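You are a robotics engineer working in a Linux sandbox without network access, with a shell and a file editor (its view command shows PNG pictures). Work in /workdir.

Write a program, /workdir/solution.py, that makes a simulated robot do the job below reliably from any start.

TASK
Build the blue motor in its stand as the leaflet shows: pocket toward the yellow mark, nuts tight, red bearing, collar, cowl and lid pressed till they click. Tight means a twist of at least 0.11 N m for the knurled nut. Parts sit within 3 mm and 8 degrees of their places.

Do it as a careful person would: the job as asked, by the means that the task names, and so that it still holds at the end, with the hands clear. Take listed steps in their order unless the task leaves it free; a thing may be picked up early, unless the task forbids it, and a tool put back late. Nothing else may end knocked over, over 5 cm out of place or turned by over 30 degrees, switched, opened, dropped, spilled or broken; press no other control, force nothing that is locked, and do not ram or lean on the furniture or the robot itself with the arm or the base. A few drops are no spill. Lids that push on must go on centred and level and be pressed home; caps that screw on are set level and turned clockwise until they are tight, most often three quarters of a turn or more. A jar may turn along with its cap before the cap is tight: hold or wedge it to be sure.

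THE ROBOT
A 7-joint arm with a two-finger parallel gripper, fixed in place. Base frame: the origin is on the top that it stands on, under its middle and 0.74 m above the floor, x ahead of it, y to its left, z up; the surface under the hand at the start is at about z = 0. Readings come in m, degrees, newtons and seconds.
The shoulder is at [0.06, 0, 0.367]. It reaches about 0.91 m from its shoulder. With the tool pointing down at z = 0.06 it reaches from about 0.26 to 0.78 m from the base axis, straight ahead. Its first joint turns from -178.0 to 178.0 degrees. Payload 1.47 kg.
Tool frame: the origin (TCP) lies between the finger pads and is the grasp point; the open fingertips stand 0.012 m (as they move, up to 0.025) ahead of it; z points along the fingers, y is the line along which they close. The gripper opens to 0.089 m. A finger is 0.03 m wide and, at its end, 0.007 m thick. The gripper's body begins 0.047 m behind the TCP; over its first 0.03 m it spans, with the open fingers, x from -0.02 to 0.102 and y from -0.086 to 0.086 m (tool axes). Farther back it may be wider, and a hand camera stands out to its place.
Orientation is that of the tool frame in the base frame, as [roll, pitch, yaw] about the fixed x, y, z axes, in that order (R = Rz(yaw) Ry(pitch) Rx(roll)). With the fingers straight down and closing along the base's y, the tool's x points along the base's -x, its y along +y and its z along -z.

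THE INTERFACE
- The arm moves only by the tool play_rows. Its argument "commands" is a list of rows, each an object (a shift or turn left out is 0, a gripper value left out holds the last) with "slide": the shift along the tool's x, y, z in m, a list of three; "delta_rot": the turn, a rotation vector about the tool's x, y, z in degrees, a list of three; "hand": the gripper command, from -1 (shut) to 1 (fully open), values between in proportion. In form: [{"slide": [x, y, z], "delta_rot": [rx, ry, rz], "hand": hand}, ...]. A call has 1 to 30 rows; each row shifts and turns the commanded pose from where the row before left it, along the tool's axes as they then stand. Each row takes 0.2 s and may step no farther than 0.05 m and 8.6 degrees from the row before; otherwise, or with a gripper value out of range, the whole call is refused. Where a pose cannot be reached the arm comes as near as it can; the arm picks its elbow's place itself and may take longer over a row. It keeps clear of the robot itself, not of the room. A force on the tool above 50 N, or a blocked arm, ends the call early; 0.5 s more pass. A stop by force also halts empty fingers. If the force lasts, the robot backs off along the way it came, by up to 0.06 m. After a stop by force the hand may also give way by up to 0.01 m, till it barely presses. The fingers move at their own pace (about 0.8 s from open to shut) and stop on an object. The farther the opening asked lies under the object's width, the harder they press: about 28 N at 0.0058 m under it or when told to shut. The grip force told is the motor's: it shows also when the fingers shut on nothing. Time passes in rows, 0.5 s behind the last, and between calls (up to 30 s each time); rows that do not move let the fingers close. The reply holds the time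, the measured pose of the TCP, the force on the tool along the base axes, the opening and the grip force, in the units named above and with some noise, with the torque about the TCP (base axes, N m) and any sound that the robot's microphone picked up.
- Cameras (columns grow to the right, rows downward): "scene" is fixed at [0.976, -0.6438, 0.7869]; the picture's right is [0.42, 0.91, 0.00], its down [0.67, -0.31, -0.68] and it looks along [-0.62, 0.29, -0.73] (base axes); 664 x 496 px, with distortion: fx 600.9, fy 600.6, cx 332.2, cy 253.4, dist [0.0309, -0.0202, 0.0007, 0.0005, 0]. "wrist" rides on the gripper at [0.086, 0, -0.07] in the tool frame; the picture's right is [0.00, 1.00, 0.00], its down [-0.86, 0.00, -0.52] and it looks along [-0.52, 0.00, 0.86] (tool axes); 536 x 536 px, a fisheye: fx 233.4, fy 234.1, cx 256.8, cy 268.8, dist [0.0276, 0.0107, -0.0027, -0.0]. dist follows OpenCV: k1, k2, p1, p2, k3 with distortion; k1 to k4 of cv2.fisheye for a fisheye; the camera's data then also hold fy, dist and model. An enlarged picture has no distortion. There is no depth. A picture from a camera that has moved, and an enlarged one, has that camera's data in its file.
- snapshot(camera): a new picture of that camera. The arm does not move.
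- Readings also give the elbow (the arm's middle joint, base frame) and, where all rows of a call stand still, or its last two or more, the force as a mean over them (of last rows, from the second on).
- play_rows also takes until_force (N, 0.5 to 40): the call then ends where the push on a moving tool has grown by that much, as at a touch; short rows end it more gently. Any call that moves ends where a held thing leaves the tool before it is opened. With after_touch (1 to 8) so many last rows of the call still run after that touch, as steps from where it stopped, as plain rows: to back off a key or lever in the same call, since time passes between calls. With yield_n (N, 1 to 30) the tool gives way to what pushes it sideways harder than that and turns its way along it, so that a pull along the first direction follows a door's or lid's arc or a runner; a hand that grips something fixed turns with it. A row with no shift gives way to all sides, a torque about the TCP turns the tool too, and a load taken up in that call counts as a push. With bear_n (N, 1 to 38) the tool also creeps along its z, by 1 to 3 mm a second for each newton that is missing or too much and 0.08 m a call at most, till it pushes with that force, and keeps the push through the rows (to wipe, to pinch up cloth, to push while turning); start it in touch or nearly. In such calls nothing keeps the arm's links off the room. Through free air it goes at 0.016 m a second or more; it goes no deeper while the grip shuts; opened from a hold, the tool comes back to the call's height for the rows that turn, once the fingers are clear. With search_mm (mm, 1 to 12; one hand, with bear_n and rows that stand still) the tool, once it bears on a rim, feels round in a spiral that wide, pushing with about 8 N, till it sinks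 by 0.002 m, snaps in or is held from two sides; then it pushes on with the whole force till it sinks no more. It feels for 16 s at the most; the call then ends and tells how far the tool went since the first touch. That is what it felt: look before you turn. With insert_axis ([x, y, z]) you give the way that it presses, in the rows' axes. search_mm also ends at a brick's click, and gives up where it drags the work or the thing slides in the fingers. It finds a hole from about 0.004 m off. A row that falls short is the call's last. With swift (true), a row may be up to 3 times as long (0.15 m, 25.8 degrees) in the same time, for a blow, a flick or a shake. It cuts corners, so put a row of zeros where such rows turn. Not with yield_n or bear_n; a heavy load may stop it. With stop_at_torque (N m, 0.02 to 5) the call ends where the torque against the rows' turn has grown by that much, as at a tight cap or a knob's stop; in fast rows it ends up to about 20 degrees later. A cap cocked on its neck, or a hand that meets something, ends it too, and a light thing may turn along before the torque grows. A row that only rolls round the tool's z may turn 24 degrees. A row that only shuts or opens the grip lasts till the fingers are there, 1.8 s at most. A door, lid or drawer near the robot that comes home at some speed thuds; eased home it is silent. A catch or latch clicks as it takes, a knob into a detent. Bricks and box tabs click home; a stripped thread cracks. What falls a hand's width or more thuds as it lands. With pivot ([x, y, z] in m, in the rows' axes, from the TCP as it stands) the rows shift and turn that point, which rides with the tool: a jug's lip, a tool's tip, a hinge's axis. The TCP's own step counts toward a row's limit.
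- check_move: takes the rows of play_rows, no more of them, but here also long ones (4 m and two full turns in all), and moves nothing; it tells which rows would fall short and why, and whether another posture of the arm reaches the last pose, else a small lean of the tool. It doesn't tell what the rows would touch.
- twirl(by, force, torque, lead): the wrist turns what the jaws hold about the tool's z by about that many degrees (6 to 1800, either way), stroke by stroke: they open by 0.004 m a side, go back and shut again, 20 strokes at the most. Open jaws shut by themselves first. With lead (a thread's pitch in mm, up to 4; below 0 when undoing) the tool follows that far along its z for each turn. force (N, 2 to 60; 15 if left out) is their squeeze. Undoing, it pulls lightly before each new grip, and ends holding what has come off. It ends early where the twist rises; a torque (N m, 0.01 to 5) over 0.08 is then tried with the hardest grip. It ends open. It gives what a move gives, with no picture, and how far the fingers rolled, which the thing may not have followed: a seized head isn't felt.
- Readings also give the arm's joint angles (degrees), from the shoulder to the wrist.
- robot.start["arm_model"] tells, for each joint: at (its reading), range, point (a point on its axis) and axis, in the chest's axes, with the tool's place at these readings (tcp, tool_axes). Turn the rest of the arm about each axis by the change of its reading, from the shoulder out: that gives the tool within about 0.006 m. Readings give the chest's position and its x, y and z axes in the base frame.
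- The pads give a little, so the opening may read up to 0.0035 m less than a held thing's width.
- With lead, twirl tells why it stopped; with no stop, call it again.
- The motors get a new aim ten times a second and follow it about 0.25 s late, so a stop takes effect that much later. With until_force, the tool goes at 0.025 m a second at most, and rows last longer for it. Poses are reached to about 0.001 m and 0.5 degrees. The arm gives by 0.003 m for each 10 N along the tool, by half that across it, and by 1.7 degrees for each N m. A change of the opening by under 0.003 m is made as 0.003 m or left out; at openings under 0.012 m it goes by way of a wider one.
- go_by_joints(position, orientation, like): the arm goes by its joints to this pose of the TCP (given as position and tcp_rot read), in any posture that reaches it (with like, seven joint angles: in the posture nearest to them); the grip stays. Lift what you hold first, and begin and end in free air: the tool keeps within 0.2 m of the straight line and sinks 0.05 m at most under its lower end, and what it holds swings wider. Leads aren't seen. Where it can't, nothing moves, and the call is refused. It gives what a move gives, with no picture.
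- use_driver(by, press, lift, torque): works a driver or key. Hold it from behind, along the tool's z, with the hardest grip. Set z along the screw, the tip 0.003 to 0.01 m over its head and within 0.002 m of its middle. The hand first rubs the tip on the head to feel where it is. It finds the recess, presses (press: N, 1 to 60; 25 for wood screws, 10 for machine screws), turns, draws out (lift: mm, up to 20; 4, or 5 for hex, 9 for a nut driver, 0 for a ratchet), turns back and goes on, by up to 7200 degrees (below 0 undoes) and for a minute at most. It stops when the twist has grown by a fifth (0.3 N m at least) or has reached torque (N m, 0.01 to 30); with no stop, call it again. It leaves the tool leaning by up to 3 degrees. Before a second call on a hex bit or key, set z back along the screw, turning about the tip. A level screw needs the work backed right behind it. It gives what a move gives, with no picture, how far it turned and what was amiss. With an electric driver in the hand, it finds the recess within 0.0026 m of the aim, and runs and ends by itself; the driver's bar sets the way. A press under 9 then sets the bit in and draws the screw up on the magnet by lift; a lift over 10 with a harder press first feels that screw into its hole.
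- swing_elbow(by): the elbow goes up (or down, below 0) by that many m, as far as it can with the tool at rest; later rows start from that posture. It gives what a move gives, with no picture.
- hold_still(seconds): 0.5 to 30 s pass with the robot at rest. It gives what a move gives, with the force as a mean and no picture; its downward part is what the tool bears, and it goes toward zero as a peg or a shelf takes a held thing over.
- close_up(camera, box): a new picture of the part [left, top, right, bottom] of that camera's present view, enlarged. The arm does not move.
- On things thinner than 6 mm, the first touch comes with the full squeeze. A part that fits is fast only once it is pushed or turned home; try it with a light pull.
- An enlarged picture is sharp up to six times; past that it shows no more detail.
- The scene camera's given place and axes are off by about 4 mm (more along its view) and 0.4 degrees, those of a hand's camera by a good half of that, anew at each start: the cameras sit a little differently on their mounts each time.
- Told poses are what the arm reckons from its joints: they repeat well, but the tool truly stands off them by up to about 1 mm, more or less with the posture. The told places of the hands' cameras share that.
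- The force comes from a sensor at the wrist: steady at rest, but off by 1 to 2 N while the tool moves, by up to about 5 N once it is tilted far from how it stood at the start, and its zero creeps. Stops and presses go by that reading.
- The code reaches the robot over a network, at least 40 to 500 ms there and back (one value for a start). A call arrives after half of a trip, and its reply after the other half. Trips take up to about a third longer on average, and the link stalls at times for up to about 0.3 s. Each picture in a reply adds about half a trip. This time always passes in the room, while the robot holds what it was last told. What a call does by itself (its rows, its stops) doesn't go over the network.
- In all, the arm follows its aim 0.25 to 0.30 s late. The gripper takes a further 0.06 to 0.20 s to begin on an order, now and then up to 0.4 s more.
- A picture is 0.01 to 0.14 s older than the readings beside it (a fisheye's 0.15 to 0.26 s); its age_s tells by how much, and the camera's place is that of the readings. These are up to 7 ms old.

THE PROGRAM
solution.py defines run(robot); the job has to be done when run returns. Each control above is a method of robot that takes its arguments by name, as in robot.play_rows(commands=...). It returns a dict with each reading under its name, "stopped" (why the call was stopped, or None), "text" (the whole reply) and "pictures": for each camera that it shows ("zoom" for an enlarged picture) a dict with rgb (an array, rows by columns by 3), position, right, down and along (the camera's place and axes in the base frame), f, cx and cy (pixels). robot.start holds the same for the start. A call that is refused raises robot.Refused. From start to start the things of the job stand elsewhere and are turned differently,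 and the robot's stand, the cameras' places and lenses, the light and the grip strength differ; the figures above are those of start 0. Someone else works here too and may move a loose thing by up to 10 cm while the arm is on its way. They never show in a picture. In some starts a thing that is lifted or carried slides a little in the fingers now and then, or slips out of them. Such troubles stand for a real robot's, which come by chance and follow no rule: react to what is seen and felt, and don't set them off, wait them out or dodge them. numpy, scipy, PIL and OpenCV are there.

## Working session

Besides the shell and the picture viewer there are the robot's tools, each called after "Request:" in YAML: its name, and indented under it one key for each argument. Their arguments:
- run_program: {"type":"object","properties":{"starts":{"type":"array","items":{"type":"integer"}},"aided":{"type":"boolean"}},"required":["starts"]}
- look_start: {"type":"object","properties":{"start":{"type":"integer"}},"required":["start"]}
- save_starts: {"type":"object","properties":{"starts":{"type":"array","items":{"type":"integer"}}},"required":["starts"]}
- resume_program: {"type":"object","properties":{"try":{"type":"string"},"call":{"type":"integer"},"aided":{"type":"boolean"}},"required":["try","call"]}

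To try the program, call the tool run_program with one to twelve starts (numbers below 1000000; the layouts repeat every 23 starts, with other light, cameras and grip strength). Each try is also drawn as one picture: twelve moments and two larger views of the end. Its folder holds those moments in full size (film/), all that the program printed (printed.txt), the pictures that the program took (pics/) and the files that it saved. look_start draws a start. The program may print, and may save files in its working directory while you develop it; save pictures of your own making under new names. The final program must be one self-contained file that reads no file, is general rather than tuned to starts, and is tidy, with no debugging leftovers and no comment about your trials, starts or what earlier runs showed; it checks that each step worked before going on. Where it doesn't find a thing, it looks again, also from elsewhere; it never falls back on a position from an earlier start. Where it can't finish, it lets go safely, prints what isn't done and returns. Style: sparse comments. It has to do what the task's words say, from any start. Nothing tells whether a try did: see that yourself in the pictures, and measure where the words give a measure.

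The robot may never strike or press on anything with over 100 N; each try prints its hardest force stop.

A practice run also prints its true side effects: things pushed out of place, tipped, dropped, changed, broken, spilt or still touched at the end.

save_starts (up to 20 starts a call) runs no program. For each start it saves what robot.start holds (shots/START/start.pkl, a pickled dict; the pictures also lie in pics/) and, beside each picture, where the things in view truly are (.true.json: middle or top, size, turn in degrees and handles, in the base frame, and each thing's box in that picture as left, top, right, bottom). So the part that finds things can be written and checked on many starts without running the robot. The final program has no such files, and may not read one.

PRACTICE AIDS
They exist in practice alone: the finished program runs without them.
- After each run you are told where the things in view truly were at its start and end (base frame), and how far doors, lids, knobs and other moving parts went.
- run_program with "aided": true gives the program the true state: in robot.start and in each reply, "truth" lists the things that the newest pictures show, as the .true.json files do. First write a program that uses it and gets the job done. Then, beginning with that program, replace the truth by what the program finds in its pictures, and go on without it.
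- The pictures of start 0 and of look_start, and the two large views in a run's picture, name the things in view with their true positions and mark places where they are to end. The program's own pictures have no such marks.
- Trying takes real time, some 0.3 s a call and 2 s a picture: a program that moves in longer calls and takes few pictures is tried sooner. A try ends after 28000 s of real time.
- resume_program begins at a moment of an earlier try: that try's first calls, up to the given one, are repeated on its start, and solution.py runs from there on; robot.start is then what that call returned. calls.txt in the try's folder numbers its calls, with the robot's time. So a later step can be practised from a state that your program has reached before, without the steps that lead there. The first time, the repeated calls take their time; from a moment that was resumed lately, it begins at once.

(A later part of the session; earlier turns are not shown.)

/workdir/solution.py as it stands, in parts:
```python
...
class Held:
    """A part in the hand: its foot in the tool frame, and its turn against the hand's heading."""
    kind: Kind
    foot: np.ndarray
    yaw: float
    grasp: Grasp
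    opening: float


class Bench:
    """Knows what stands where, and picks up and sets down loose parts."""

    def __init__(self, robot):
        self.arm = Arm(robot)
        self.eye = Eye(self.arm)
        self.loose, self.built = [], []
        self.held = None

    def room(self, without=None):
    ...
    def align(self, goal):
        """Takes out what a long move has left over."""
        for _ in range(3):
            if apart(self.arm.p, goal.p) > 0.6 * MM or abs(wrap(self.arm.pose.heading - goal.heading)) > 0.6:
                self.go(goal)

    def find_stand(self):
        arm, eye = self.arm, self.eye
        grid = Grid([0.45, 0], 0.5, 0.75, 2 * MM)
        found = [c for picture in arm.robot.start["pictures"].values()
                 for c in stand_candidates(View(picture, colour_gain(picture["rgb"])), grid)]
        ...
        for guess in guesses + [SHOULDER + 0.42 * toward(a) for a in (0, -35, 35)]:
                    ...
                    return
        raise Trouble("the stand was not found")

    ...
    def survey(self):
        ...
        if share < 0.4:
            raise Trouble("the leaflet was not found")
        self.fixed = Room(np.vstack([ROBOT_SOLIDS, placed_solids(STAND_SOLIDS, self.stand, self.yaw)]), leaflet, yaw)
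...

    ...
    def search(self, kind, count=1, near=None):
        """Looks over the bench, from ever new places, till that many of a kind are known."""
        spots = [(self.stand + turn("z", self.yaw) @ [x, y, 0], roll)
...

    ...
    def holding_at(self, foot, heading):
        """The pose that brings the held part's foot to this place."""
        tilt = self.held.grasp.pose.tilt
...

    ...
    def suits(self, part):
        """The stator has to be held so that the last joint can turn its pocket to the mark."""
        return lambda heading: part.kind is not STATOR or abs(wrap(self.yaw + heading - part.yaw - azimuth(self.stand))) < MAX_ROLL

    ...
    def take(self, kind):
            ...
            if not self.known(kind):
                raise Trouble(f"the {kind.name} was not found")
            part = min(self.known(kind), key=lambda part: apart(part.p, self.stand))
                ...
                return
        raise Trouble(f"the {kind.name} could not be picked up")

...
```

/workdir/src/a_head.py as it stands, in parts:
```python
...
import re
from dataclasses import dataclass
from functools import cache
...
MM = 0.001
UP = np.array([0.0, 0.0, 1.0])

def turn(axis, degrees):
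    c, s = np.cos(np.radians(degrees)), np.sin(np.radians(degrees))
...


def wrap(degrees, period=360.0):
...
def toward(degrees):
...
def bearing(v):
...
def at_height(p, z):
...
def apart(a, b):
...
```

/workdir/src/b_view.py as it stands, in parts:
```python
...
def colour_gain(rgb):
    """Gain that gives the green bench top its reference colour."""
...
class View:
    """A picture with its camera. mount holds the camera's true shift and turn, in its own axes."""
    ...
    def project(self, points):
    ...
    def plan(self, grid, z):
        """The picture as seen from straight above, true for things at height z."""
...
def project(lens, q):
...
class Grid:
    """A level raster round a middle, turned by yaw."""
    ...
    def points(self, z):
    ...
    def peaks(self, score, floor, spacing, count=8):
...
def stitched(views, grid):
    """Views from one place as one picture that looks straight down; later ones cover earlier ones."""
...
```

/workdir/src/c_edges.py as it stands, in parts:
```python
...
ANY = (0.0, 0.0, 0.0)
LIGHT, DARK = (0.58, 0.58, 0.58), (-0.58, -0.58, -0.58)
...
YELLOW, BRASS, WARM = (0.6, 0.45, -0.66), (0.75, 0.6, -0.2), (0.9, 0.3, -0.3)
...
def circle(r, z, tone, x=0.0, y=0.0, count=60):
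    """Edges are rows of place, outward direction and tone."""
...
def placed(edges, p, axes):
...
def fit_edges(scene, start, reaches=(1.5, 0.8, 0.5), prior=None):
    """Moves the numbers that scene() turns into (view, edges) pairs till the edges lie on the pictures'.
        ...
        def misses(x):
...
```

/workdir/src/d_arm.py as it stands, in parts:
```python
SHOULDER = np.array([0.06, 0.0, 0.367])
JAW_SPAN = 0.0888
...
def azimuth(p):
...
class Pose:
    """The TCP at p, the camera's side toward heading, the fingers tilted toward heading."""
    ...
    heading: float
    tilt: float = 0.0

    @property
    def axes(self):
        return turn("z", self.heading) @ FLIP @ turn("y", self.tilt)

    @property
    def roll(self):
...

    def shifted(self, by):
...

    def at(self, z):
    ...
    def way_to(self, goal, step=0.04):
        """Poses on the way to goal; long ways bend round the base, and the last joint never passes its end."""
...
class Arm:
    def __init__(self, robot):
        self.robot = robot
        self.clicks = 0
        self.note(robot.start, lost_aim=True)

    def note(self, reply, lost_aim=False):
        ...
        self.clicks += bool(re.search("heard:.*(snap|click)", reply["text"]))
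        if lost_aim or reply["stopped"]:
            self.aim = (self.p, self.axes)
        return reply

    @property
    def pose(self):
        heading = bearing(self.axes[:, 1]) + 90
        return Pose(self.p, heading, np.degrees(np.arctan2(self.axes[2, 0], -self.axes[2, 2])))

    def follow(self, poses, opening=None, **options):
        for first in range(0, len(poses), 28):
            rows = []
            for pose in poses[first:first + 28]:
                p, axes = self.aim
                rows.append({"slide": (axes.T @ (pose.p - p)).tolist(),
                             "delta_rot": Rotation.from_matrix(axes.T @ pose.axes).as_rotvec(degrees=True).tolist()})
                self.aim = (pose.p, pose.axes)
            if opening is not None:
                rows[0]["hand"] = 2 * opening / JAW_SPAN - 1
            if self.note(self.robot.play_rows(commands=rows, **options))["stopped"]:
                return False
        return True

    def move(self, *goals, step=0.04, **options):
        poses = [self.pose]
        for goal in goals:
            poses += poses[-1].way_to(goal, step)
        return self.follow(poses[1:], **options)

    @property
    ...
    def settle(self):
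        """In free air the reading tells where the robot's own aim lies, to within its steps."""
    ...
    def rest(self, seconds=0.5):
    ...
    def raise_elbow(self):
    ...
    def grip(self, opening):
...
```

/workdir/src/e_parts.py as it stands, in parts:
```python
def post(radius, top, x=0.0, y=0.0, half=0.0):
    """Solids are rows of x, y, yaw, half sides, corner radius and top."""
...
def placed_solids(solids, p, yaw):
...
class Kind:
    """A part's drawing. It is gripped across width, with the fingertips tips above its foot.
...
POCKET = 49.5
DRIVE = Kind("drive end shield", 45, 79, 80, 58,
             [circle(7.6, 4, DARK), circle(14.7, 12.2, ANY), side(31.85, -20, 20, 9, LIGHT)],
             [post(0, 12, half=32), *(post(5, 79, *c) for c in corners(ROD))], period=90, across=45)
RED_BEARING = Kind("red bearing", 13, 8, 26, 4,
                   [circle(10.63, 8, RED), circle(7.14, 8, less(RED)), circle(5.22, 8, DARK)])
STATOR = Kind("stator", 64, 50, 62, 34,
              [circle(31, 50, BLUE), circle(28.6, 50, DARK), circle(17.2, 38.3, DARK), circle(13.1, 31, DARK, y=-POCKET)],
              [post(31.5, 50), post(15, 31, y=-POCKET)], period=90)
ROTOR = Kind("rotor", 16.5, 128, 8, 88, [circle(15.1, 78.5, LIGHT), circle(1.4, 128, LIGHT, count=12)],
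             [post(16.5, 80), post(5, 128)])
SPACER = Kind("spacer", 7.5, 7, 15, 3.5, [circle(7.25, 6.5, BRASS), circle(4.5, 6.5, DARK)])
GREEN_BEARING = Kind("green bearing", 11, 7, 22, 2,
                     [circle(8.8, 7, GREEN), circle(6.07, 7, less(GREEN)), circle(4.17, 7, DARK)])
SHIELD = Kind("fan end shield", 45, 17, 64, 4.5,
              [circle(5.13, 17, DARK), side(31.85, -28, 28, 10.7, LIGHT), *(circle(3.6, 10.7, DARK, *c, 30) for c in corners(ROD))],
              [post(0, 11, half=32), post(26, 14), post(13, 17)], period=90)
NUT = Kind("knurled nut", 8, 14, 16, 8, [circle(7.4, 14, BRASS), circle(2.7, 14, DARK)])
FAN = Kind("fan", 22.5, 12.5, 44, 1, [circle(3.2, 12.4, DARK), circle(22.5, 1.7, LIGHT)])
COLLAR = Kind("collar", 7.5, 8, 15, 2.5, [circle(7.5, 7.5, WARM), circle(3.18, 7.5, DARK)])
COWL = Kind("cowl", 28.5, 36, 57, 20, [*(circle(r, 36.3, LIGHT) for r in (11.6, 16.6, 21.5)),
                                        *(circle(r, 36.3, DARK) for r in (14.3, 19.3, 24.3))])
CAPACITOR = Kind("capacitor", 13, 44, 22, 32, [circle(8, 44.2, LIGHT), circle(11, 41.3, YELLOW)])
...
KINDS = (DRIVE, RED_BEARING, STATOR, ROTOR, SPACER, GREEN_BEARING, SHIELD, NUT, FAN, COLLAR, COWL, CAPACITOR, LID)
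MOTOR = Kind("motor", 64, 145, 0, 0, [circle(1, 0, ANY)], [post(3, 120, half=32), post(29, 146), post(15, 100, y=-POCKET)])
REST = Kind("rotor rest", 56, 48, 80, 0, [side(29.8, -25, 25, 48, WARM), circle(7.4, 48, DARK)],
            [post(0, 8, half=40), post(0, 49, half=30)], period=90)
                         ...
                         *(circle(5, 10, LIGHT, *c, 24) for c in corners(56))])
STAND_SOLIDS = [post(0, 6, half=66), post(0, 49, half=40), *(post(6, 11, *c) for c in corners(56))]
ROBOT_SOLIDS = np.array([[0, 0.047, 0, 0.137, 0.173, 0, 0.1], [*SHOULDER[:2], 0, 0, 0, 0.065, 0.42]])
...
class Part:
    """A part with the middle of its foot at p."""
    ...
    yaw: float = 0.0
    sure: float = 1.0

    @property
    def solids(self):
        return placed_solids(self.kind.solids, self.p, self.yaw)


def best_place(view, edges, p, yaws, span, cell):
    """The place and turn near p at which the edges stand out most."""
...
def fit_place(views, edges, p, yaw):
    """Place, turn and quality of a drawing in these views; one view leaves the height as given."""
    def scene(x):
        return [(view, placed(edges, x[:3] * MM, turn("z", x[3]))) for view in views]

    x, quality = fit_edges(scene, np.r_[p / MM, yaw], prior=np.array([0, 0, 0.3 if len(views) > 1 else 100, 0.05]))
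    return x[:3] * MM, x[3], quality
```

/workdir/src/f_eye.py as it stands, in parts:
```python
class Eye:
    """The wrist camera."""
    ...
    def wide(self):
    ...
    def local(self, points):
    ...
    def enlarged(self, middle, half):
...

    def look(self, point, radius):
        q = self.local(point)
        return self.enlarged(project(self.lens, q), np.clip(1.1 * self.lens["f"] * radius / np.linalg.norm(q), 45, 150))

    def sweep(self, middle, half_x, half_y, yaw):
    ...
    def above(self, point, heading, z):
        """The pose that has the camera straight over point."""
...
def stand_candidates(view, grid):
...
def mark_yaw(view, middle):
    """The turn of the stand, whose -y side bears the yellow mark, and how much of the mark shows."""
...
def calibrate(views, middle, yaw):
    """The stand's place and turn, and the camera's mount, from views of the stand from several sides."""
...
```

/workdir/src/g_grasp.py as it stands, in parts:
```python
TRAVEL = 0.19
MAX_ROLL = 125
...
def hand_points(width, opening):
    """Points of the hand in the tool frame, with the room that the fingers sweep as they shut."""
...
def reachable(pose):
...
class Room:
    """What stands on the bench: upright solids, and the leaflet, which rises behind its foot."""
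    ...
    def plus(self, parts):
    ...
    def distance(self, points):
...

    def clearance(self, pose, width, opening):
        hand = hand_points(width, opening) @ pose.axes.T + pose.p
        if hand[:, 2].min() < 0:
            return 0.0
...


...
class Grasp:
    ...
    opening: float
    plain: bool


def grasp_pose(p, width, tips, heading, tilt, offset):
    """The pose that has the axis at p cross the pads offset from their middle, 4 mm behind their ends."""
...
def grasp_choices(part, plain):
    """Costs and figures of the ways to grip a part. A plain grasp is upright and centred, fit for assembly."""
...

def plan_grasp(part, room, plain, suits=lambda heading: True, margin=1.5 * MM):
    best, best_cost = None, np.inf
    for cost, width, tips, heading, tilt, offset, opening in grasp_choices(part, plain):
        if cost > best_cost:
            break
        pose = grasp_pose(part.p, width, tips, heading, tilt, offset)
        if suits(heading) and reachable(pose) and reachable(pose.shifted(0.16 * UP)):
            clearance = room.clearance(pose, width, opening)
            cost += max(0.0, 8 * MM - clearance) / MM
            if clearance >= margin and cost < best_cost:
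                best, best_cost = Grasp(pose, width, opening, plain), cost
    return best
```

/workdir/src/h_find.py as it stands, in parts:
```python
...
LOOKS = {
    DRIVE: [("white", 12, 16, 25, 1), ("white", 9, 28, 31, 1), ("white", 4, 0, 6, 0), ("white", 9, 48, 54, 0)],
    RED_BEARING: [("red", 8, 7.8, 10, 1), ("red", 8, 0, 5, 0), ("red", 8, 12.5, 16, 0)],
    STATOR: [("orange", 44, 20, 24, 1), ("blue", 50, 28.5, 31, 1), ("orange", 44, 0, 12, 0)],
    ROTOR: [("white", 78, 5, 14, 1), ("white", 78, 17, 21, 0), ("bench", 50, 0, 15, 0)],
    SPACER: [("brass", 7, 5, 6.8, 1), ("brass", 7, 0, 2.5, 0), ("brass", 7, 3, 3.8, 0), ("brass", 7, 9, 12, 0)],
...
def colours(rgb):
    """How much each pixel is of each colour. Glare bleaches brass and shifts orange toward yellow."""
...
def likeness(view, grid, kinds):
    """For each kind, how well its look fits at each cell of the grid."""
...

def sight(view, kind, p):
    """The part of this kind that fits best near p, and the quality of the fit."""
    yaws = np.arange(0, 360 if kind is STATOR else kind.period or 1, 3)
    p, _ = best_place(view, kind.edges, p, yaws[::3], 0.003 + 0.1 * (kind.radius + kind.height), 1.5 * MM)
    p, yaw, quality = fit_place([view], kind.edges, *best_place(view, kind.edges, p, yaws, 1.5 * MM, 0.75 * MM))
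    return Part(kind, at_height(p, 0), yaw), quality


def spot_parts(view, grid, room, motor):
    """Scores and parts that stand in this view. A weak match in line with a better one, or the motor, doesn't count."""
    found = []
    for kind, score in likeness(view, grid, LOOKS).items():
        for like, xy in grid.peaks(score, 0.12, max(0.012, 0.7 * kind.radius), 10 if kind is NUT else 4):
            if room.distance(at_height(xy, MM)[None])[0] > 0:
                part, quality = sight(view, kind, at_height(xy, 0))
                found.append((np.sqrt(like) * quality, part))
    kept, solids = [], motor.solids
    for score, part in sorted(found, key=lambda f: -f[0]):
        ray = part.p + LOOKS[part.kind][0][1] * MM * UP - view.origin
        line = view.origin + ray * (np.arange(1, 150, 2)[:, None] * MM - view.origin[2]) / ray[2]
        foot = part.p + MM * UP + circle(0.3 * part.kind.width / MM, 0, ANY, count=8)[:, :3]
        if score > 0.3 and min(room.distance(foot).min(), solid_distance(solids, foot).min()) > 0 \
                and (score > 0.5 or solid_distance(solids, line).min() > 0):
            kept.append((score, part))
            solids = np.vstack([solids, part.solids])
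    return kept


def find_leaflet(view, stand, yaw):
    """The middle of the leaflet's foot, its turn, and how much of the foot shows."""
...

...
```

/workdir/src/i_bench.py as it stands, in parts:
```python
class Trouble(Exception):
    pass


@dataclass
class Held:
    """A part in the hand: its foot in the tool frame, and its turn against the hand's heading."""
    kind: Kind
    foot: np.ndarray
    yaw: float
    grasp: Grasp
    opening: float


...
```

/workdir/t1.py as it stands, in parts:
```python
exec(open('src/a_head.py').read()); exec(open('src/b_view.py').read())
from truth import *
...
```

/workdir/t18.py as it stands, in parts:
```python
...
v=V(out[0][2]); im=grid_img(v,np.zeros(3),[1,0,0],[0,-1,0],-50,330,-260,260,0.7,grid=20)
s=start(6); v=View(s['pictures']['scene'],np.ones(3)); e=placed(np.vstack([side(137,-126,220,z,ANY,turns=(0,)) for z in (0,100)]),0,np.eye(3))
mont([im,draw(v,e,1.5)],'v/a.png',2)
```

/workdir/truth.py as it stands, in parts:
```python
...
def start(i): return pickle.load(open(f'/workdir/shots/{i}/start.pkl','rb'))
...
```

```bash
cd /workdir && cp -r src src_019 && python3 - <<'P'
import re
def sub(f,a,b,n=1):
    s=open(f).read(); assert s.count(a)>=1,(f,a); open(f,'w').write(s.replace(a,b))
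sub('src/a_head.py','from dataclasses import dataclass','from dataclasses import dataclass, field')
sub('src/a_head.py','''def turn(axis, degrees):''','''class Trouble(Exception):
    pass


class Blocked(Trouble):
    pass


class Slipped(Trouble):
    pass


def turn(axis, degrees):''')
f='src/d_arm.py'
sub(f,'''        self.clicks = 0
        self.note''','''        self.clicks = 0
        self.holding = 0.0
        self.note''')
sub(f,'''        if lost_aim or reply["stopped"]:
            self.aim = (self.p, self.axes)
        return reply
''','''        self.stopped = reply["stopped"] or "out of reach" * ("out of reach" in reply["text"])
        if lost_aim or self.stopped:
            self.aim = (self.p, self.axes)
        if self.holding and ("left the tool" in self.stopped or self.opening < self.holding - 0.004):
            raise Slipped("a part slipped out of the fingers")
        return reply
''')
sub(f,'''    def follow(self, poses, opening=None, **options):
        for first in range(0, len(poses), 28):
            rows = []
            for pose in poses[first:first + 28]:
                p, axes = self.aim
                rows.append({"slide": (axes.T @ (pose.p - p)).tolist(),
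                             "delta_rot": Rotation.from_matrix(axes.T @ pose.axes).as_rotvec(degrees=True).tolist()})
                self.aim = (pose.p, pose.axes)
            if opening is not None:
                rows[0]["hand"] = 2 * opening / JAW_SPAN - 1
            if self.note(self.robot.play_rows(commands=rows, **options))["stopped"]:
                return False
        return True

    def move(self, *goals, step=0.04, **options):
        poses = [self.pose]
        for goal in goals:
            poses += poses[-1].way_to(goal, step)
        return self.follow(poses[1:], **options)
''','''    def rows(self, poses):
        aims = [self.aim] + [(pose.p, pose.axes) for pose in poses]
        return [{"slide": (axes.T @ (pose.p - p)).tolist(),
                 "delta_rot": Rotation.from_matrix(axes.T @ pose.axes).as_rotvec(degrees=True).tolist()}
                for (p, axes), pose in zip(aims, poses)]

    def follow(self, poses, **options):
        for first in range(0, len(poses), 28):
            batch = poses[first:first + 28]
            rows = self.rows(batch)
            self.aim = (batch[-1].p, batch[-1].axes)
            self.note(self.robot.play_rows(commands=rows, **options))
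            if self.stopped:
                return False
        return True

    def way(self, goals, step):
        poses = [Pose.of(*self.aim)]
        for goal in goals:
            poses += poses[-1].way_to(goal, step)
        return poses[1:]

    def move(self, *goals, step=0.04, **options):
        return self.follow(self.way(goals, step), **options)

    def can_reach(self, *goals):
        poses = self.way(goals, 0.04)
        return "would fall short" not in self.robot.check_move(commands=self.rows(poses[::-1 - len(poses) // 28][::-1]))
''')
sub(f,'''        heading = bearing(self.axes[:, 1]) + 90
        return Pose(self.p, heading, np.degrees(np.arctan2(self.axes[2, 0], -self.axes[2, 2])))
''','''        return Pose.of(self.p, self.axes)
''')
sub(f,'''    tilt: float = 0.0

''','''    tilt: float = 0.0

    @staticmethod
    def of(p, axes):
        return Pose(p, bearing(axes[:, 1]) + 90, np.degrees(np.arctan2(axes[2, 0], -axes[2, 2])))

''')
f='src/e_parts.py'
sub(f,'RED_BEARING = Kind("red bearing", 13, 8, 26, 4,','RED_BEARING = Kind("red bearing", 13, 8, 26, 2,')
sub(f,'''circle(17.2, 38.3, DARK), circle(13.1, 31, DARK, y=-POCKET)],''','''circle(17.2, 38.3, DARK),
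               circle(13.1, 31, DARK, y=-POCKET), circle(15.1, 31, ANY, y=-POCKET)],''')
sub(f,'''[circle(15.1, 78.5, LIGHT), circle(1.4, 128, LIGHT, count=12)]''','''[circle(15.0, 78.5, LIGHT), circle(1.4, 128, LIGHT, count=12)]''')
sub(f,'''15, 3.5, [circle(7.25, 6.5, BRASS)''','''15, 1.5, [circle(7.25, 6.5, ANY)''')
sub(f,'"green bearing", 11, 7, 22, 2,','"green bearing", 11, 7, 22, 1.5,')
sub(f,'45, 17, 64, 4.5,','45, 17, 64, 3.5,')
sub(f,'8, 14, 16, 8,','8, 14, 16, 6,')
sub(f,'7.5, 8, 15, 2.5,','7.5, 8, 15, 2,')
sub(f,'''    sure: float = 1.0

''','''    sure: float = 1.0
    misses: list = field(default_factory=list)

    @property
    def edges(self):
        return placed(self.kind.edges, self.p, turn("z", self.yaw))

''')
sub(f,'''        return [(view, placed(edges, x[:3] * MM, turn("z", x[3]))) for view in views]

    x, quality = fit_edges(scene, np.r_[p / MM, yaw], prior=np.array([0, 0, 0.3 if len(views) > 1 else 100, 0.05]))''',
'''        grown = np.hstack([edges[:, :3] + x[4] * MM * edges[:, 3:6], edges[:, 3:]])
        return [(view, placed(grown, x[:3] * MM, turn("z", x[3]))) for view in views]

    x, quality = fit_edges(scene, np.r_[p / MM, yaw, 0], prior=np.array([0, 0, 0.3 if len(views) > 1 else 100, 0.05, 1]))''')
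f='src/f_eye.py'
sub(f,'''    def look(self, point, radius):
        q = self.local(point)
        return self.enlarged(project(self.lens, q), np.clip(1.1 * self.lens["f"] * radius / np.linalg.norm(q), 45, 150))
''','''    def look(self, edges, spare):
        """An enlarged picture of these edges and what lies within spare of them."""
        q = self.local(edges[:, :3])
        uv = project(self.lens, q)
        half = np.ptp(uv, axis=0).max() / 2 + self.lens["f"] * spare / np.linalg.norm(q, axis=1).mean()
        return self.enlarged((uv.min(0) + uv.max(0)) / 2, np.clip(half, 45, 130))
''')
P
grep -n "check_move" -r exp*.py | head -3; grep -rn "would fall short" runs/*/printed.txt | head -2 | cut -c1-400
```

```text
runs/004_start0/printed.txt:156:{'stopped': None, 'text': 'would fall short: row 1 (row 1: the arm is stretched; short by 0.139 m and 0.0 degrees; no clear posture reaches the last pose from here)', 'would fall short': 'row 1 (row 1: the arm is stretched; short by 0.139 m and 0.0 degrees; no clear posture reaches the last pose from here)', 'truth': [{'name': 'drive end shield', 'centre': [0.232, -
runs/021_start4/printed.txt:4:{'stopped': None, 'text': 'would fall short: row 2, 3 (row 2: the arm is stretched; short by 0.123 m and 0.0 degrees; another posture of the arm reaches the last pose)', 'would fall short': 'row 2, 3 (row 2: the arm is stretched; short by 0.123 m and 0.0 degrees; another posture of the arm reaches the last pose)'}
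```

```bash
cd /workdir && python3 - <<'P'
def sub(f,a,b,n=1):
    s=open(f).read(); assert s.count(a)>=1,(f,a); open(f,'w').write(s.replace(a,b))
f='src/d_arm.py'
s=open(f).read()
i=s.index('    def rows(self'); j=s.index('    def way(self')
s=s[:i]+'''    def rows(self, poses, most_turn=8.5):
        (p, axes), rows = self.aim, []
        for pose in poses:
            twist = Rotation.from_matrix(axes.T @ pose.axes).as_rotvec(degrees=True)
            n = int(np.linalg.norm(twist) / most_turn) + 1
            for _ in range(n):
                rows.append({"slide": (axes.T @ (pose.p - p) / n).tolist(), "delta_rot": (twist / n).tolist()})
                axes = axes @ Rotation.from_rotvec(twist / n, degrees=True).as_matrix()
            p, axes = pose.p, pose.axes
        return rows

    def follow(self, poses, **options):
        rows = self.rows(poses)
        self.aim = (poses[-1].p, poses[-1].axes)
        for first in range(0, len(rows), 30):
            self.note(self.robot.play_rows(commands=rows[first:first + 30], **options))
            if self.stopped:
                return False
        return True

'''+s[j:]
s=s.replace('''self.rows(poses[::-1 - len(poses) // 28][::-1]))''','''self.rows(poses[::-1 - len(poses) // 30][::-1], 90))''')
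open(f,'w').write(s)

f='src/g_grasp.py'
sub(f,'''    def clearance(self, pose, width, opening):
        hand = hand_points(width, opening) @ pose.axes.T + pose.p
''','''    def ground(self, p):
        """The place under p on the bench top or the stand's plate."""
        return at_height(p, PLATE if self.distance(at_height(p, MM)[None])[0] <= 0 else 0.0)

    def clearance(self, pose, width, opening, load=np.zeros((0, 3))):
        hand = np.vstack([hand_points(width, opening), load]) @ pose.axes.T + pose.p
''')
sub('src/e_parts.py','STAND_SOLIDS = [post(0, 6, half=66)','PLATE = 0.006\nSTAND_SOLIDS = [post(0, 6, half=66)')
sub(f,'''    plain: bool

''','''    cost: float

''')
s=open(f).read()
i=s.index('def plan_grasp')
s=s[:i]+'''def plan_grasp(part, room, plain, suits=lambda heading: True, margin=1.5 * MM):
    """The cheapest grasp, or None. Tight room costs more, and so does a grasp like one that has missed."""
    best = Grasp(None, 0, 0, np.inf)
    for cost, width, tips, heading, tilt, offset, opening in grasp_choices(part, plain):
        if cost > best.cost:
            break
        pose = grasp_pose(part.p, width, tips, heading, tilt, offset)
        if suits(heading) and reachable(pose) and reachable(pose.shifted(0.16 * UP)):
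            clearance = room.clearance(pose, width, opening)
            cost += max(0.0, 8 * MM - clearance) / MM
            cost += sum(price for miss, price in part.misses if abs(wrap(miss.heading - heading)) < 15 and abs(miss.tilt - tilt) < 5)
            if clearance >= margin and cost < min(best.cost, 50):
                best = Grasp(pose, width, opening, cost)
    return best if best.pose else None
'''
open(f,'w').write(s)

f='src/h_find.py'
s=open(f).read()
i=s.index('def sight'); j=s.index('def find_leaflet')
s=s[:i]+'''def sight(view, kind, p):
    """The part of this kind that fits best near p; sure is the quality of the fit."""
    yaws = np.arange(0, 360 if kind is STATOR else kind.period or 1, 3)
    rough, _ = best_place(view, kind.edges, p, yaws[::3], 0.003 + 0.1 * (kind.radius + kind.height), 1.5 * MM)
    fine, yaw, quality = fit_place([view], kind.edges, *best_place(view, kind.edges, rough, yaws, 1.5 * MM, 0.75 * MM))
    return Part(kind, at_height(fine, p[2]), yaw, quality)


def spot_parts(view, grid, kinds, fixed, built):
    """The parts that stand in this view. A weak match in line with a better one, or with the motor, doesn't count."""
    found = []
    for kind, score in likeness(view, grid, kinds).items():
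        for like, xy in grid.peaks(score, 0.12, max(0.012, 0.7 * kind.radius), 10 if kind is NUT else 4):
            if fixed.distance(fixed.ground(xy)[None] + MM * UP)[0] > 0:
                found.append(sight(view, kind, fixed.ground(xy)))
                found[-1].sure *= np.sqrt(like)
    kept = []
    for part in sorted(found, key=lambda part: -part.sure):
        room = fixed.plus(built + kept)
        ray = part.p + LOOKS[part.kind][0][1] * MM * UP - view.origin
        line = view.origin + ray * (part.p[2] + np.arange(1, 150, 2)[:, None] * MM - view.origin[2]) / ray[2]
        foot = part.p + MM * UP + circle(0.3 * part.kind.width / MM, 0, ANY, count=8)[:, :3]
        if part.sure > 0.3 and room.distance(foot).min() > 0 and (part.sure > 0.5 or room.distance(line).min() > 0):
            kept.append(part)
    return kept


'''+s[j:]
open(f,'w').write(s)
P
cat > src/i_bench.py <<'E'
CARRY = 0.025
TALL = (DRIVE, STATOR, ROTOR, COWL, CAPACITOR)


@dataclass
class Held:
    """A part in the hand: its foot in the tool frame, and its turn against the hand's heading."""
    kind: Kind
    foot: np.ndarray
    yaw: float
    grasp: Grasp


class Bench:
    """Knows what stands where, and picks up and sets down loose parts."""

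    def __init__(self, robot):
        self.arm = Arm(robot)
        self.eye = Eye(self.arm)
        self.loose, self.built = [], []
        self.held = None

    def wanted(self, kind):
        return (4 if kind is NUT else 1) - sum(part.kind is kind for part in self.built) - bool(self.held and self.held.kind is kind)

    def known(self, kind):
        """The surest sightings of a kind, as many as are still wanted."""
        return sorted((part for part in self.loose if part.kind is kind), key=lambda part: -part.sure)[:self.wanted(kind)]

    def standing(self):
        return [part for part in self.loose if part in self.known(part.kind) or part.sure > 0.55 and self.wanted(part.kind)]

    def room(self, *without):
        return self.fixed.plus(part for part in self.standing() + self.built if part not in without)

    def go(self, *poses, **options):
        if not self.arm.move(*poses, **options):
            raise Blocked(f"the arm was stopped: {self.arm.stopped}")
        self.arm.settle()

    def way_over(self, goal):
        return self.arm.pose.at(max(TRAVEL, self.arm.p[2])), goal.at(max(TRAVEL, goal.p[2]))

    def travel(self, goal):
        """Up, across and down to goal, with an empty hand."""
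        self.go(*self.way_over(goal))
        self.arm.raise_elbow()
        if goal.p[2] < TRAVEL:
            self.go(goal)

    def carry(self, goal):
        """Takes the held part to goal, no higher than what stands in the way asks for."""
        arm, held, room = self.arm, self.held, self.room()
        disc = Grid([0, 0], 0.07, 0.07, 0.005).points(0).reshape(-1, 3)
        load = held.foot + disc[np.linalg.norm(disc, axis=1) <= held.kind.radius] @ arm.axes
        heights = arm.p[2] - self.foot[2] + np.arange(CARRY, 0.17, 0.01)
        way = [arm.pose, *arm.pose.way_to(goal.at(arm.p[2]), 0.015)]
        z = [next((z for z in heights if room.clearance(pose.at(z), arm.opening, arm.opening, load) > 0.014), heights[-1])
             for pose in way] + [goal.p[2]]
        z = np.minimum(np.maximum.accumulate(z), np.maximum.accumulate(z[::-1])[::-1])
        steps = [pose.at(max(z[k:k + 2])) for k in range(len(way) - 1) for pose in way[k:k + 2]]
        self.go(*steps, goal, step=0.017)

    def align(self, goal):
        """Takes out what a long move has left over."""
        for _ in range(3):
            if np.linalg.norm(self.arm.p - goal.p) > 0.6 * MM or abs(wrap(self.arm.pose.heading - goal.heading)) > 0.6:
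                self.go(goal)

    def find_stand(self):
        arm, eye = self.arm, self.eye
        grid = Grid([0.45, 0], 0.5, 0.75, 2 * MM)
        found = [c for picture in arm.robot.start["pictures"].values()
                 for c in stand_candidates(View(picture, colour_gain(picture["rgb"])), grid)]
        guesses = [xy for _, xy in sorted(found, key=lambda c: -c[0]) if 0.25 < apart(xy, SHOULDER) < 0.7]
        for guess in guesses + [SHOULDER + 0.42 * toward(a) for a in (0, -35, 35)]:
            az = azimuth(guess)
            top = eye.above(at_height(SHOULDER + max(apart(guess, SHOULDER), 0.38) * toward(az), 0), az, 0.36)
            arm.raise_elbow()
            self.go(arm.pose.at(0.36), Pose(top.p, az + np.clip(arm.pose.roll, -120, 120)), top)
            arm.raise_elbow()
            arm.rest()
            eye.gain = colour_gain(eye.wide().picture["rgb"])
            view = eye.look(at_height(guess, 0.04)[None], 0.19)
            for _, xy in stand_candidates(view, Grid(guess, 0.15, 0.15, MM)):
                yaw, share = mark_yaw(view, at_height(xy, 0))
                if share > 0.25 and self.measure_stand(at_height(xy, 0), yaw):
                    return
        raise Trouble("the stand was not found")

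    def measure_stand(self, middle, yaw):
        arm, eye, az = self.arm, self.eye, azimuth(middle)
        views = []
        for roll, over in ((-100, True), (-100, False), (0, False), (0, True), (100, True), (100, False)):
            self.go(eye.above(middle, az + roll, 0.175) if over else Pose(at_height(middle, 0.175), az + roll))
            arm.raise_elbow()
            arm.rest()
            views.append(eye.look(at_height(middle, 0.02)[None], 0.088))
        self.stand, self.yaw, mount, quality = calibrate(views, middle, yaw)
        if quality > 0.5:
            eye.mount = mount
        return quality > 0.5

    def sweep(self, middle, half_x, half_y, roll=0):
        az = azimuth(middle)
        self.travel(Pose(at_height(SHOULDER + np.clip(apart(middle, SHOULDER) - 0.04, 0.33, 0.64) * toward(az), 0.33), az + roll))
        self.arm.rest()
        return self.eye.sweep(middle, half_x, half_y, self.yaw), Grid(middle, half_x + 0.04, half_y + 0.03, MM, self.yaw)

    def survey(self):
        sweeps = [self.sweep(self.stand + x * toward(self.yaw), 0.16, 0.235) for x in (-0.26, 0.02, 0.3)]
        self.top = stitched([sweeps[k][0] for k in (0, 2, 1)], Grid(self.stand, 0.5, 0.32, MM, self.yaw))
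        leaflet, yaw, share = find_leaflet(self.top, self.stand, self.yaw)
        if share < 0.4:
            raise Trouble("the leaflet was not found")
        self.fixed = Room(np.vstack([ROBOT_SOLIDS, placed_solids(STAND_SOLIDS, self.stand, self.yaw)]), leaflet, yaw)
        for sweep in sweeps:
            self.chart(*sweep)
        for kind in LOOKS:
            self.search(kind, self.wanted(kind))

    def chart(self, view, grid, kinds=LOOKS):
        """Enters what a view shows; of two sightings in one place the surer one stays."""
        seen = spot_parts(view, grid, [kind for kind in kinds if self.wanted(kind)], self.fixed, self.built)
        for part in seen:
            rivals = [old for old in self.loose if apart(old.p, part.p) < 0.4 * (old.kind.width + part.kind.width) + 0.002]
            same = [old for old in rivals if old.kind is part.kind and apart(old.p, part.p) < 0.004]
            if same:
                same[0].sure = max(same[0].sure, part.sure)
            elif all(old.sure < part.sure for old in rivals):
                self.loose = [old for old in self.loose if old not in rivals] + [part]
        return seen

    def search(self, kind, count=1, near=None):
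        """Looks over the bench, from ever new places, till that many of a kind are known."""
        spots = [(self.stand + turn("z", self.yaw) @ [x, y, 0], roll)
                 for xs, y, roll in (((-0.26, 0.02, 0.3), 0.1, 0), ((-0.26, 0.02, 0.3), -0.12, 0), ((-0.38, -0.12, 0.16, 0.4), 0.0, 70))
                 for x in xs]
        if near is not None:
            spots = [(near, 0), *sorted(spots, key=lambda spot: apart(spot[0], near) + spot[1])]
        for middle, roll in spots:
            if len(self.known(kind)) < count:
                self.chart(*self.sweep(middle, 0.14, 0.14, roll))

    def viewpoint(self, p):
        az, r = azimuth(p), apart(p, SHOULDER)
        if r > 0.33:
            return Pose(at_height(SHOULDER + np.clip(r - 0.085, 0.3, 0.68) * toward(az), TRAVEL), az)
        aside = -60 if toward(az + 90) @ toward(self.yaw + 90) > 0 else 60
        return Pose(at_height(SHOULDER + 0.29 * toward(az), TRAVEL), az + aside)

    def look_at(self, part, spare):
        self.arm.rest()
        return self.eye.look(part.edges, spare)

    def measure(self, part):
        """Looks at a part and its neighbours from above and corrects its place; one that is not there is struck off."""
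        self.travel(self.viewpoint(part.p))
        view = self.look_at(part, 0.015)
        self.loose.remove(part)
        same = [seen for seen in spot_parts(view, Grid(part.p, 0.06, 0.06, MM), [k for k in LOOKS if self.wanted(k)], self.fixed, self.built)
                if seen.kind is part.kind and apart(seen.p, part.p) < 0.01]
        if same:
            part.p, part.yaw, part.sure = same[0].p, same[0].yaw, max(part.sure, same[0].sure)
            self.loose.append(part)
        self.chart(self.eye.look(part.p[None], 0.085), Grid(part.p, 0.11, 0.11, MM))
        self.chart(self.eye.wide(), Grid((part.p + self.stand) / 2, *(np.abs(part.p - self.stand)[:2] / 2 + 0.15), 2 * MM), TALL)
        return view if part in self.loose else None

    def lift(self, part, grasp, first_view):
        """Grips a part; False if it has moved, is out of reach or was missed."""
        arm, kind = self.arm, part.kind
        over = grasp.pose.shifted((kind.height - kind.tips + 0.03) * UP)
        if not arm.can_reach(*self.way_over(over), grasp.pose):
            part.misses.append((grasp.pose, np.inf))
            return False
        part.misses.append((grasp.pose, 2))
        self.travel(over)
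        arm.grip(grasp.opening)
        view = self.look_at(part, 0.008)
        if fit_place([view], kind.edges, part.p, part.yaw)[2] < 0.25:
            return False
        p, yaw, _ = fit_place([first_view, view], kind.edges, part.p, part.yaw)
        spin = yaw - part.yaw if kind.period else 0.0
        pose = Pose(at_height(p, part.p[2]) + turn("z", spin) @ (grasp.pose.p - part.p), grasp.pose.heading + spin, grasp.pose.tilt)
        part.p, part.yaw = at_height(p, part.p[2]), part.yaw + spin
        self.align(pose.at(over.p[2]))
        if not arm.move(pose, step=0.003, until_force=8):
            if arm.p[2] > pose.p[2] + 1.5 * MM:
                return False
            self.go(arm.pose.shifted(MM * UP))
        arm.grip(0)
        arm.rest()
        if abs(arm.opening - grasp.width) > 0.0045:
            arm.grip(grasp.opening)
            return False
        self.held = Held(kind, (part.p - arm.p) @ arm.axes * [1, 0, 1], part.yaw - arm.pose.heading, grasp)
        arm.holding = arm.opening
        self.loose.remove(part)
        return True

    def holding_at(self, foot, heading):
        """The pose that brings the held part's foot to this place."""
        tilt = self.held.grasp.pose.tilt
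        return Pose(foot - Pose(foot, heading, tilt).axes @ self.held.foot, heading, tilt)

    @property
    def foot(self):
        return self.arm.p + self.arm.axes @ self.held.foot

    def let_go(self, gap=0.008):
        arm, held = self.arm, self.held
        part = Part(held.kind, self.foot, arm.pose.heading + held.yaw)
        self.held, arm.holding = None, 0.0
        arm.grip(held.grasp.width + gap)
        self.go(arm.pose.shifted((held.kind.height - held.kind.tips + 0.012) * UP), step=0.01)
        return part

    def bare(self, p, radius):
        return colours(self.top.plan(Grid(p, radius, radius, 2 * MM), 0.0))["white"].mean() < 0.03

    def free_spots(self, part, grasp):
        """Bare places near a part where this grasp can set it down and a plain one can take it up later."""
        kind = part.kind
        room = self.room(part).plus([Part(MOTOR, self.stand, self.yaw)])
        spots = Grid(self.stand, 0.3, 0.18, 0.015, self.yaw).points(0).reshape(-1, 3)
        radius = np.linalg.norm(spots[:, :2] - SHOULDER[:2], axis=1)
        gap = np.minimum(room.distance(spots + MM * UP) - kind.radius, 0.035)
        good = (radius > 0.3) & (radius < 0.64) & (gap > 0.015) & (np.linalg.norm(spots - self.stand, axis=1) > 0.12)
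        spots, cost = spots[good], (np.linalg.norm(spots - part.p, axis=1) - 15 * gap)[good]
        for spot in spots[np.argsort(cost)]:
            spin = azimuth(spot) - azimuth(part.p)
            pose = Pose(spot + turn("z", spin) @ (grasp.pose.p - part.p), grasp.pose.heading + spin, grasp.pose.tilt)
            there = Part(kind, spot, part.yaw + spin)
            if self.bare(spot, kind.radius + 0.015) and reachable(pose) \
                    and self.room(part).clearance(pose, grasp.width, grasp.opening) > 0.008 \
                    and plan_grasp(there, room, True, self.suits(there), 0.008):
                yield spot, pose.heading

    def suits(self, part):
        """The stator has to be held so that the last joint can turn its pocket to the mark."""
        return lambda heading: part.kind is not STATOR or abs(wrap(self.yaw + heading - part.yaw - azimuth(self.stand))) < MAX_ROLL

    def set_down(self):
        """Puts the held part on a free spot."""
        arm, held = self.arm, self.held
        part = Part(held.kind, self.foot, arm.pose.heading + held.yaw)
        for spot, heading in self.free_spots(part, replace(held.grasp, pose=arm.pose)):
            over = self.holding_at(spot + 0.012 * UP, heading)
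            if arm.can_reach(arm.pose.shifted(0.03 * UP), over):
                self.carry(over)
                arm.move(over.shifted(-0.013 * UP), step=0.0012, until_force=3)
                self.loose.append(self.let_go())
                self.loose[-1].p[2] = 0
                return
        raise Trouble(f"there is no room to set the {held.kind.name} down")

    def fetch(self, part, view=None):
        """Brings a part to a free spot."""
        view = view or self.measure(part)
        grasp = view and plan_grasp(part, self.room(part), False)
        if grasp and next(self.free_spots(part, grasp), None) and self.lift(part, grasp, view):
            self.set_down()

    def easiest_to_move(self, part, extra=()):
        """A part that no plain grasp can take, or a neighbour that hems it in."""
        def cost(other):
            grasp = plan_grasp(other, self.room(other), False)
            if grasp is None or other is part:
                return grasp.cost if grasp else np.inf
            room = self.room(part, other).plus(extra)
            return grasp.cost + (2 if plan_grasp(part, room, True, self.suits(part), 0.003) else
                                 15 if plan_grasp(part, room, False) else 30 + 100 * apart(part.p, other.p))

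        own = cost(part)
        near = [other for other in self.standing() if other.kind is not REST and apart(other.p, part.p) < 0.16]
        return part if own < 4 else min(near, key=cost)

    def take(self, kind):
        last = None
        for _ in range(14):
            self.search(kind, near=last)
            if not self.known(kind):
                raise Trouble(f"the {kind.name} was not found")
            part = min(self.known(kind), key=lambda part: (len(part.misses), apart(part.p, self.stand)))
            last, view = part.p, self.measure(part)
            if view is None:
                continue
            grasp = plan_grasp(part, self.room(part), True, self.suits(part))
            if grasp is None:
                other = self.easiest_to_move(part)
                self.fetch(other, view if other is part else None)
            elif self.lift(part, grasp, view):
                return
        raise Trouble(f"the {kind.name} could not be picked up")

    def hemmed_in(self):
        """Parts by the stand that a plain grasp could not take at their turn, with the motor grown beside them."""
        for k, kind in enumerate(KINDS[1:], 1):
            for part in self.known(kind):
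                later = [other for other in self.standing() if other is not part and other.kind not in KINDS[:k]]
                room = self.fixed.plus(later + [Part(MOTOR, self.stand, self.yaw)])
                if apart(part.p, self.stand) < 0.16 and not plan_grasp(part, room, True, self.suits(part), 0.003):
                    yield part

    def clear_stand(self):
        for _ in range(10):
            part = min(self.hemmed_in(), key=lambda part: len(part.misses), default=None)
            if part is None:
                return
            self.fetch(self.easiest_to_move(part, [Part(MOTOR, self.stand, self.yaw)]))

    def start_over(self, trouble):
        """After a slip or a stop: frees the hand and looks for what has fallen."""
        arm, held = self.arm, self.held
        if isinstance(trouble, Slipped):
            lost = self.foot
            self.held, arm.holding = None, 0.0
            self.go(arm.pose.at(max(arm.p[2] + 0.02, TRAVEL)))
            self.chart(*self.sweep(at_height(lost, 0), 0.14, 0.14))
        elif held:
            self.set_down()
E
sed -i 's/from dataclasses import dataclass, field/from dataclasses import dataclass, field, replace/' src/a_head.py
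```

```text
(no output)
```

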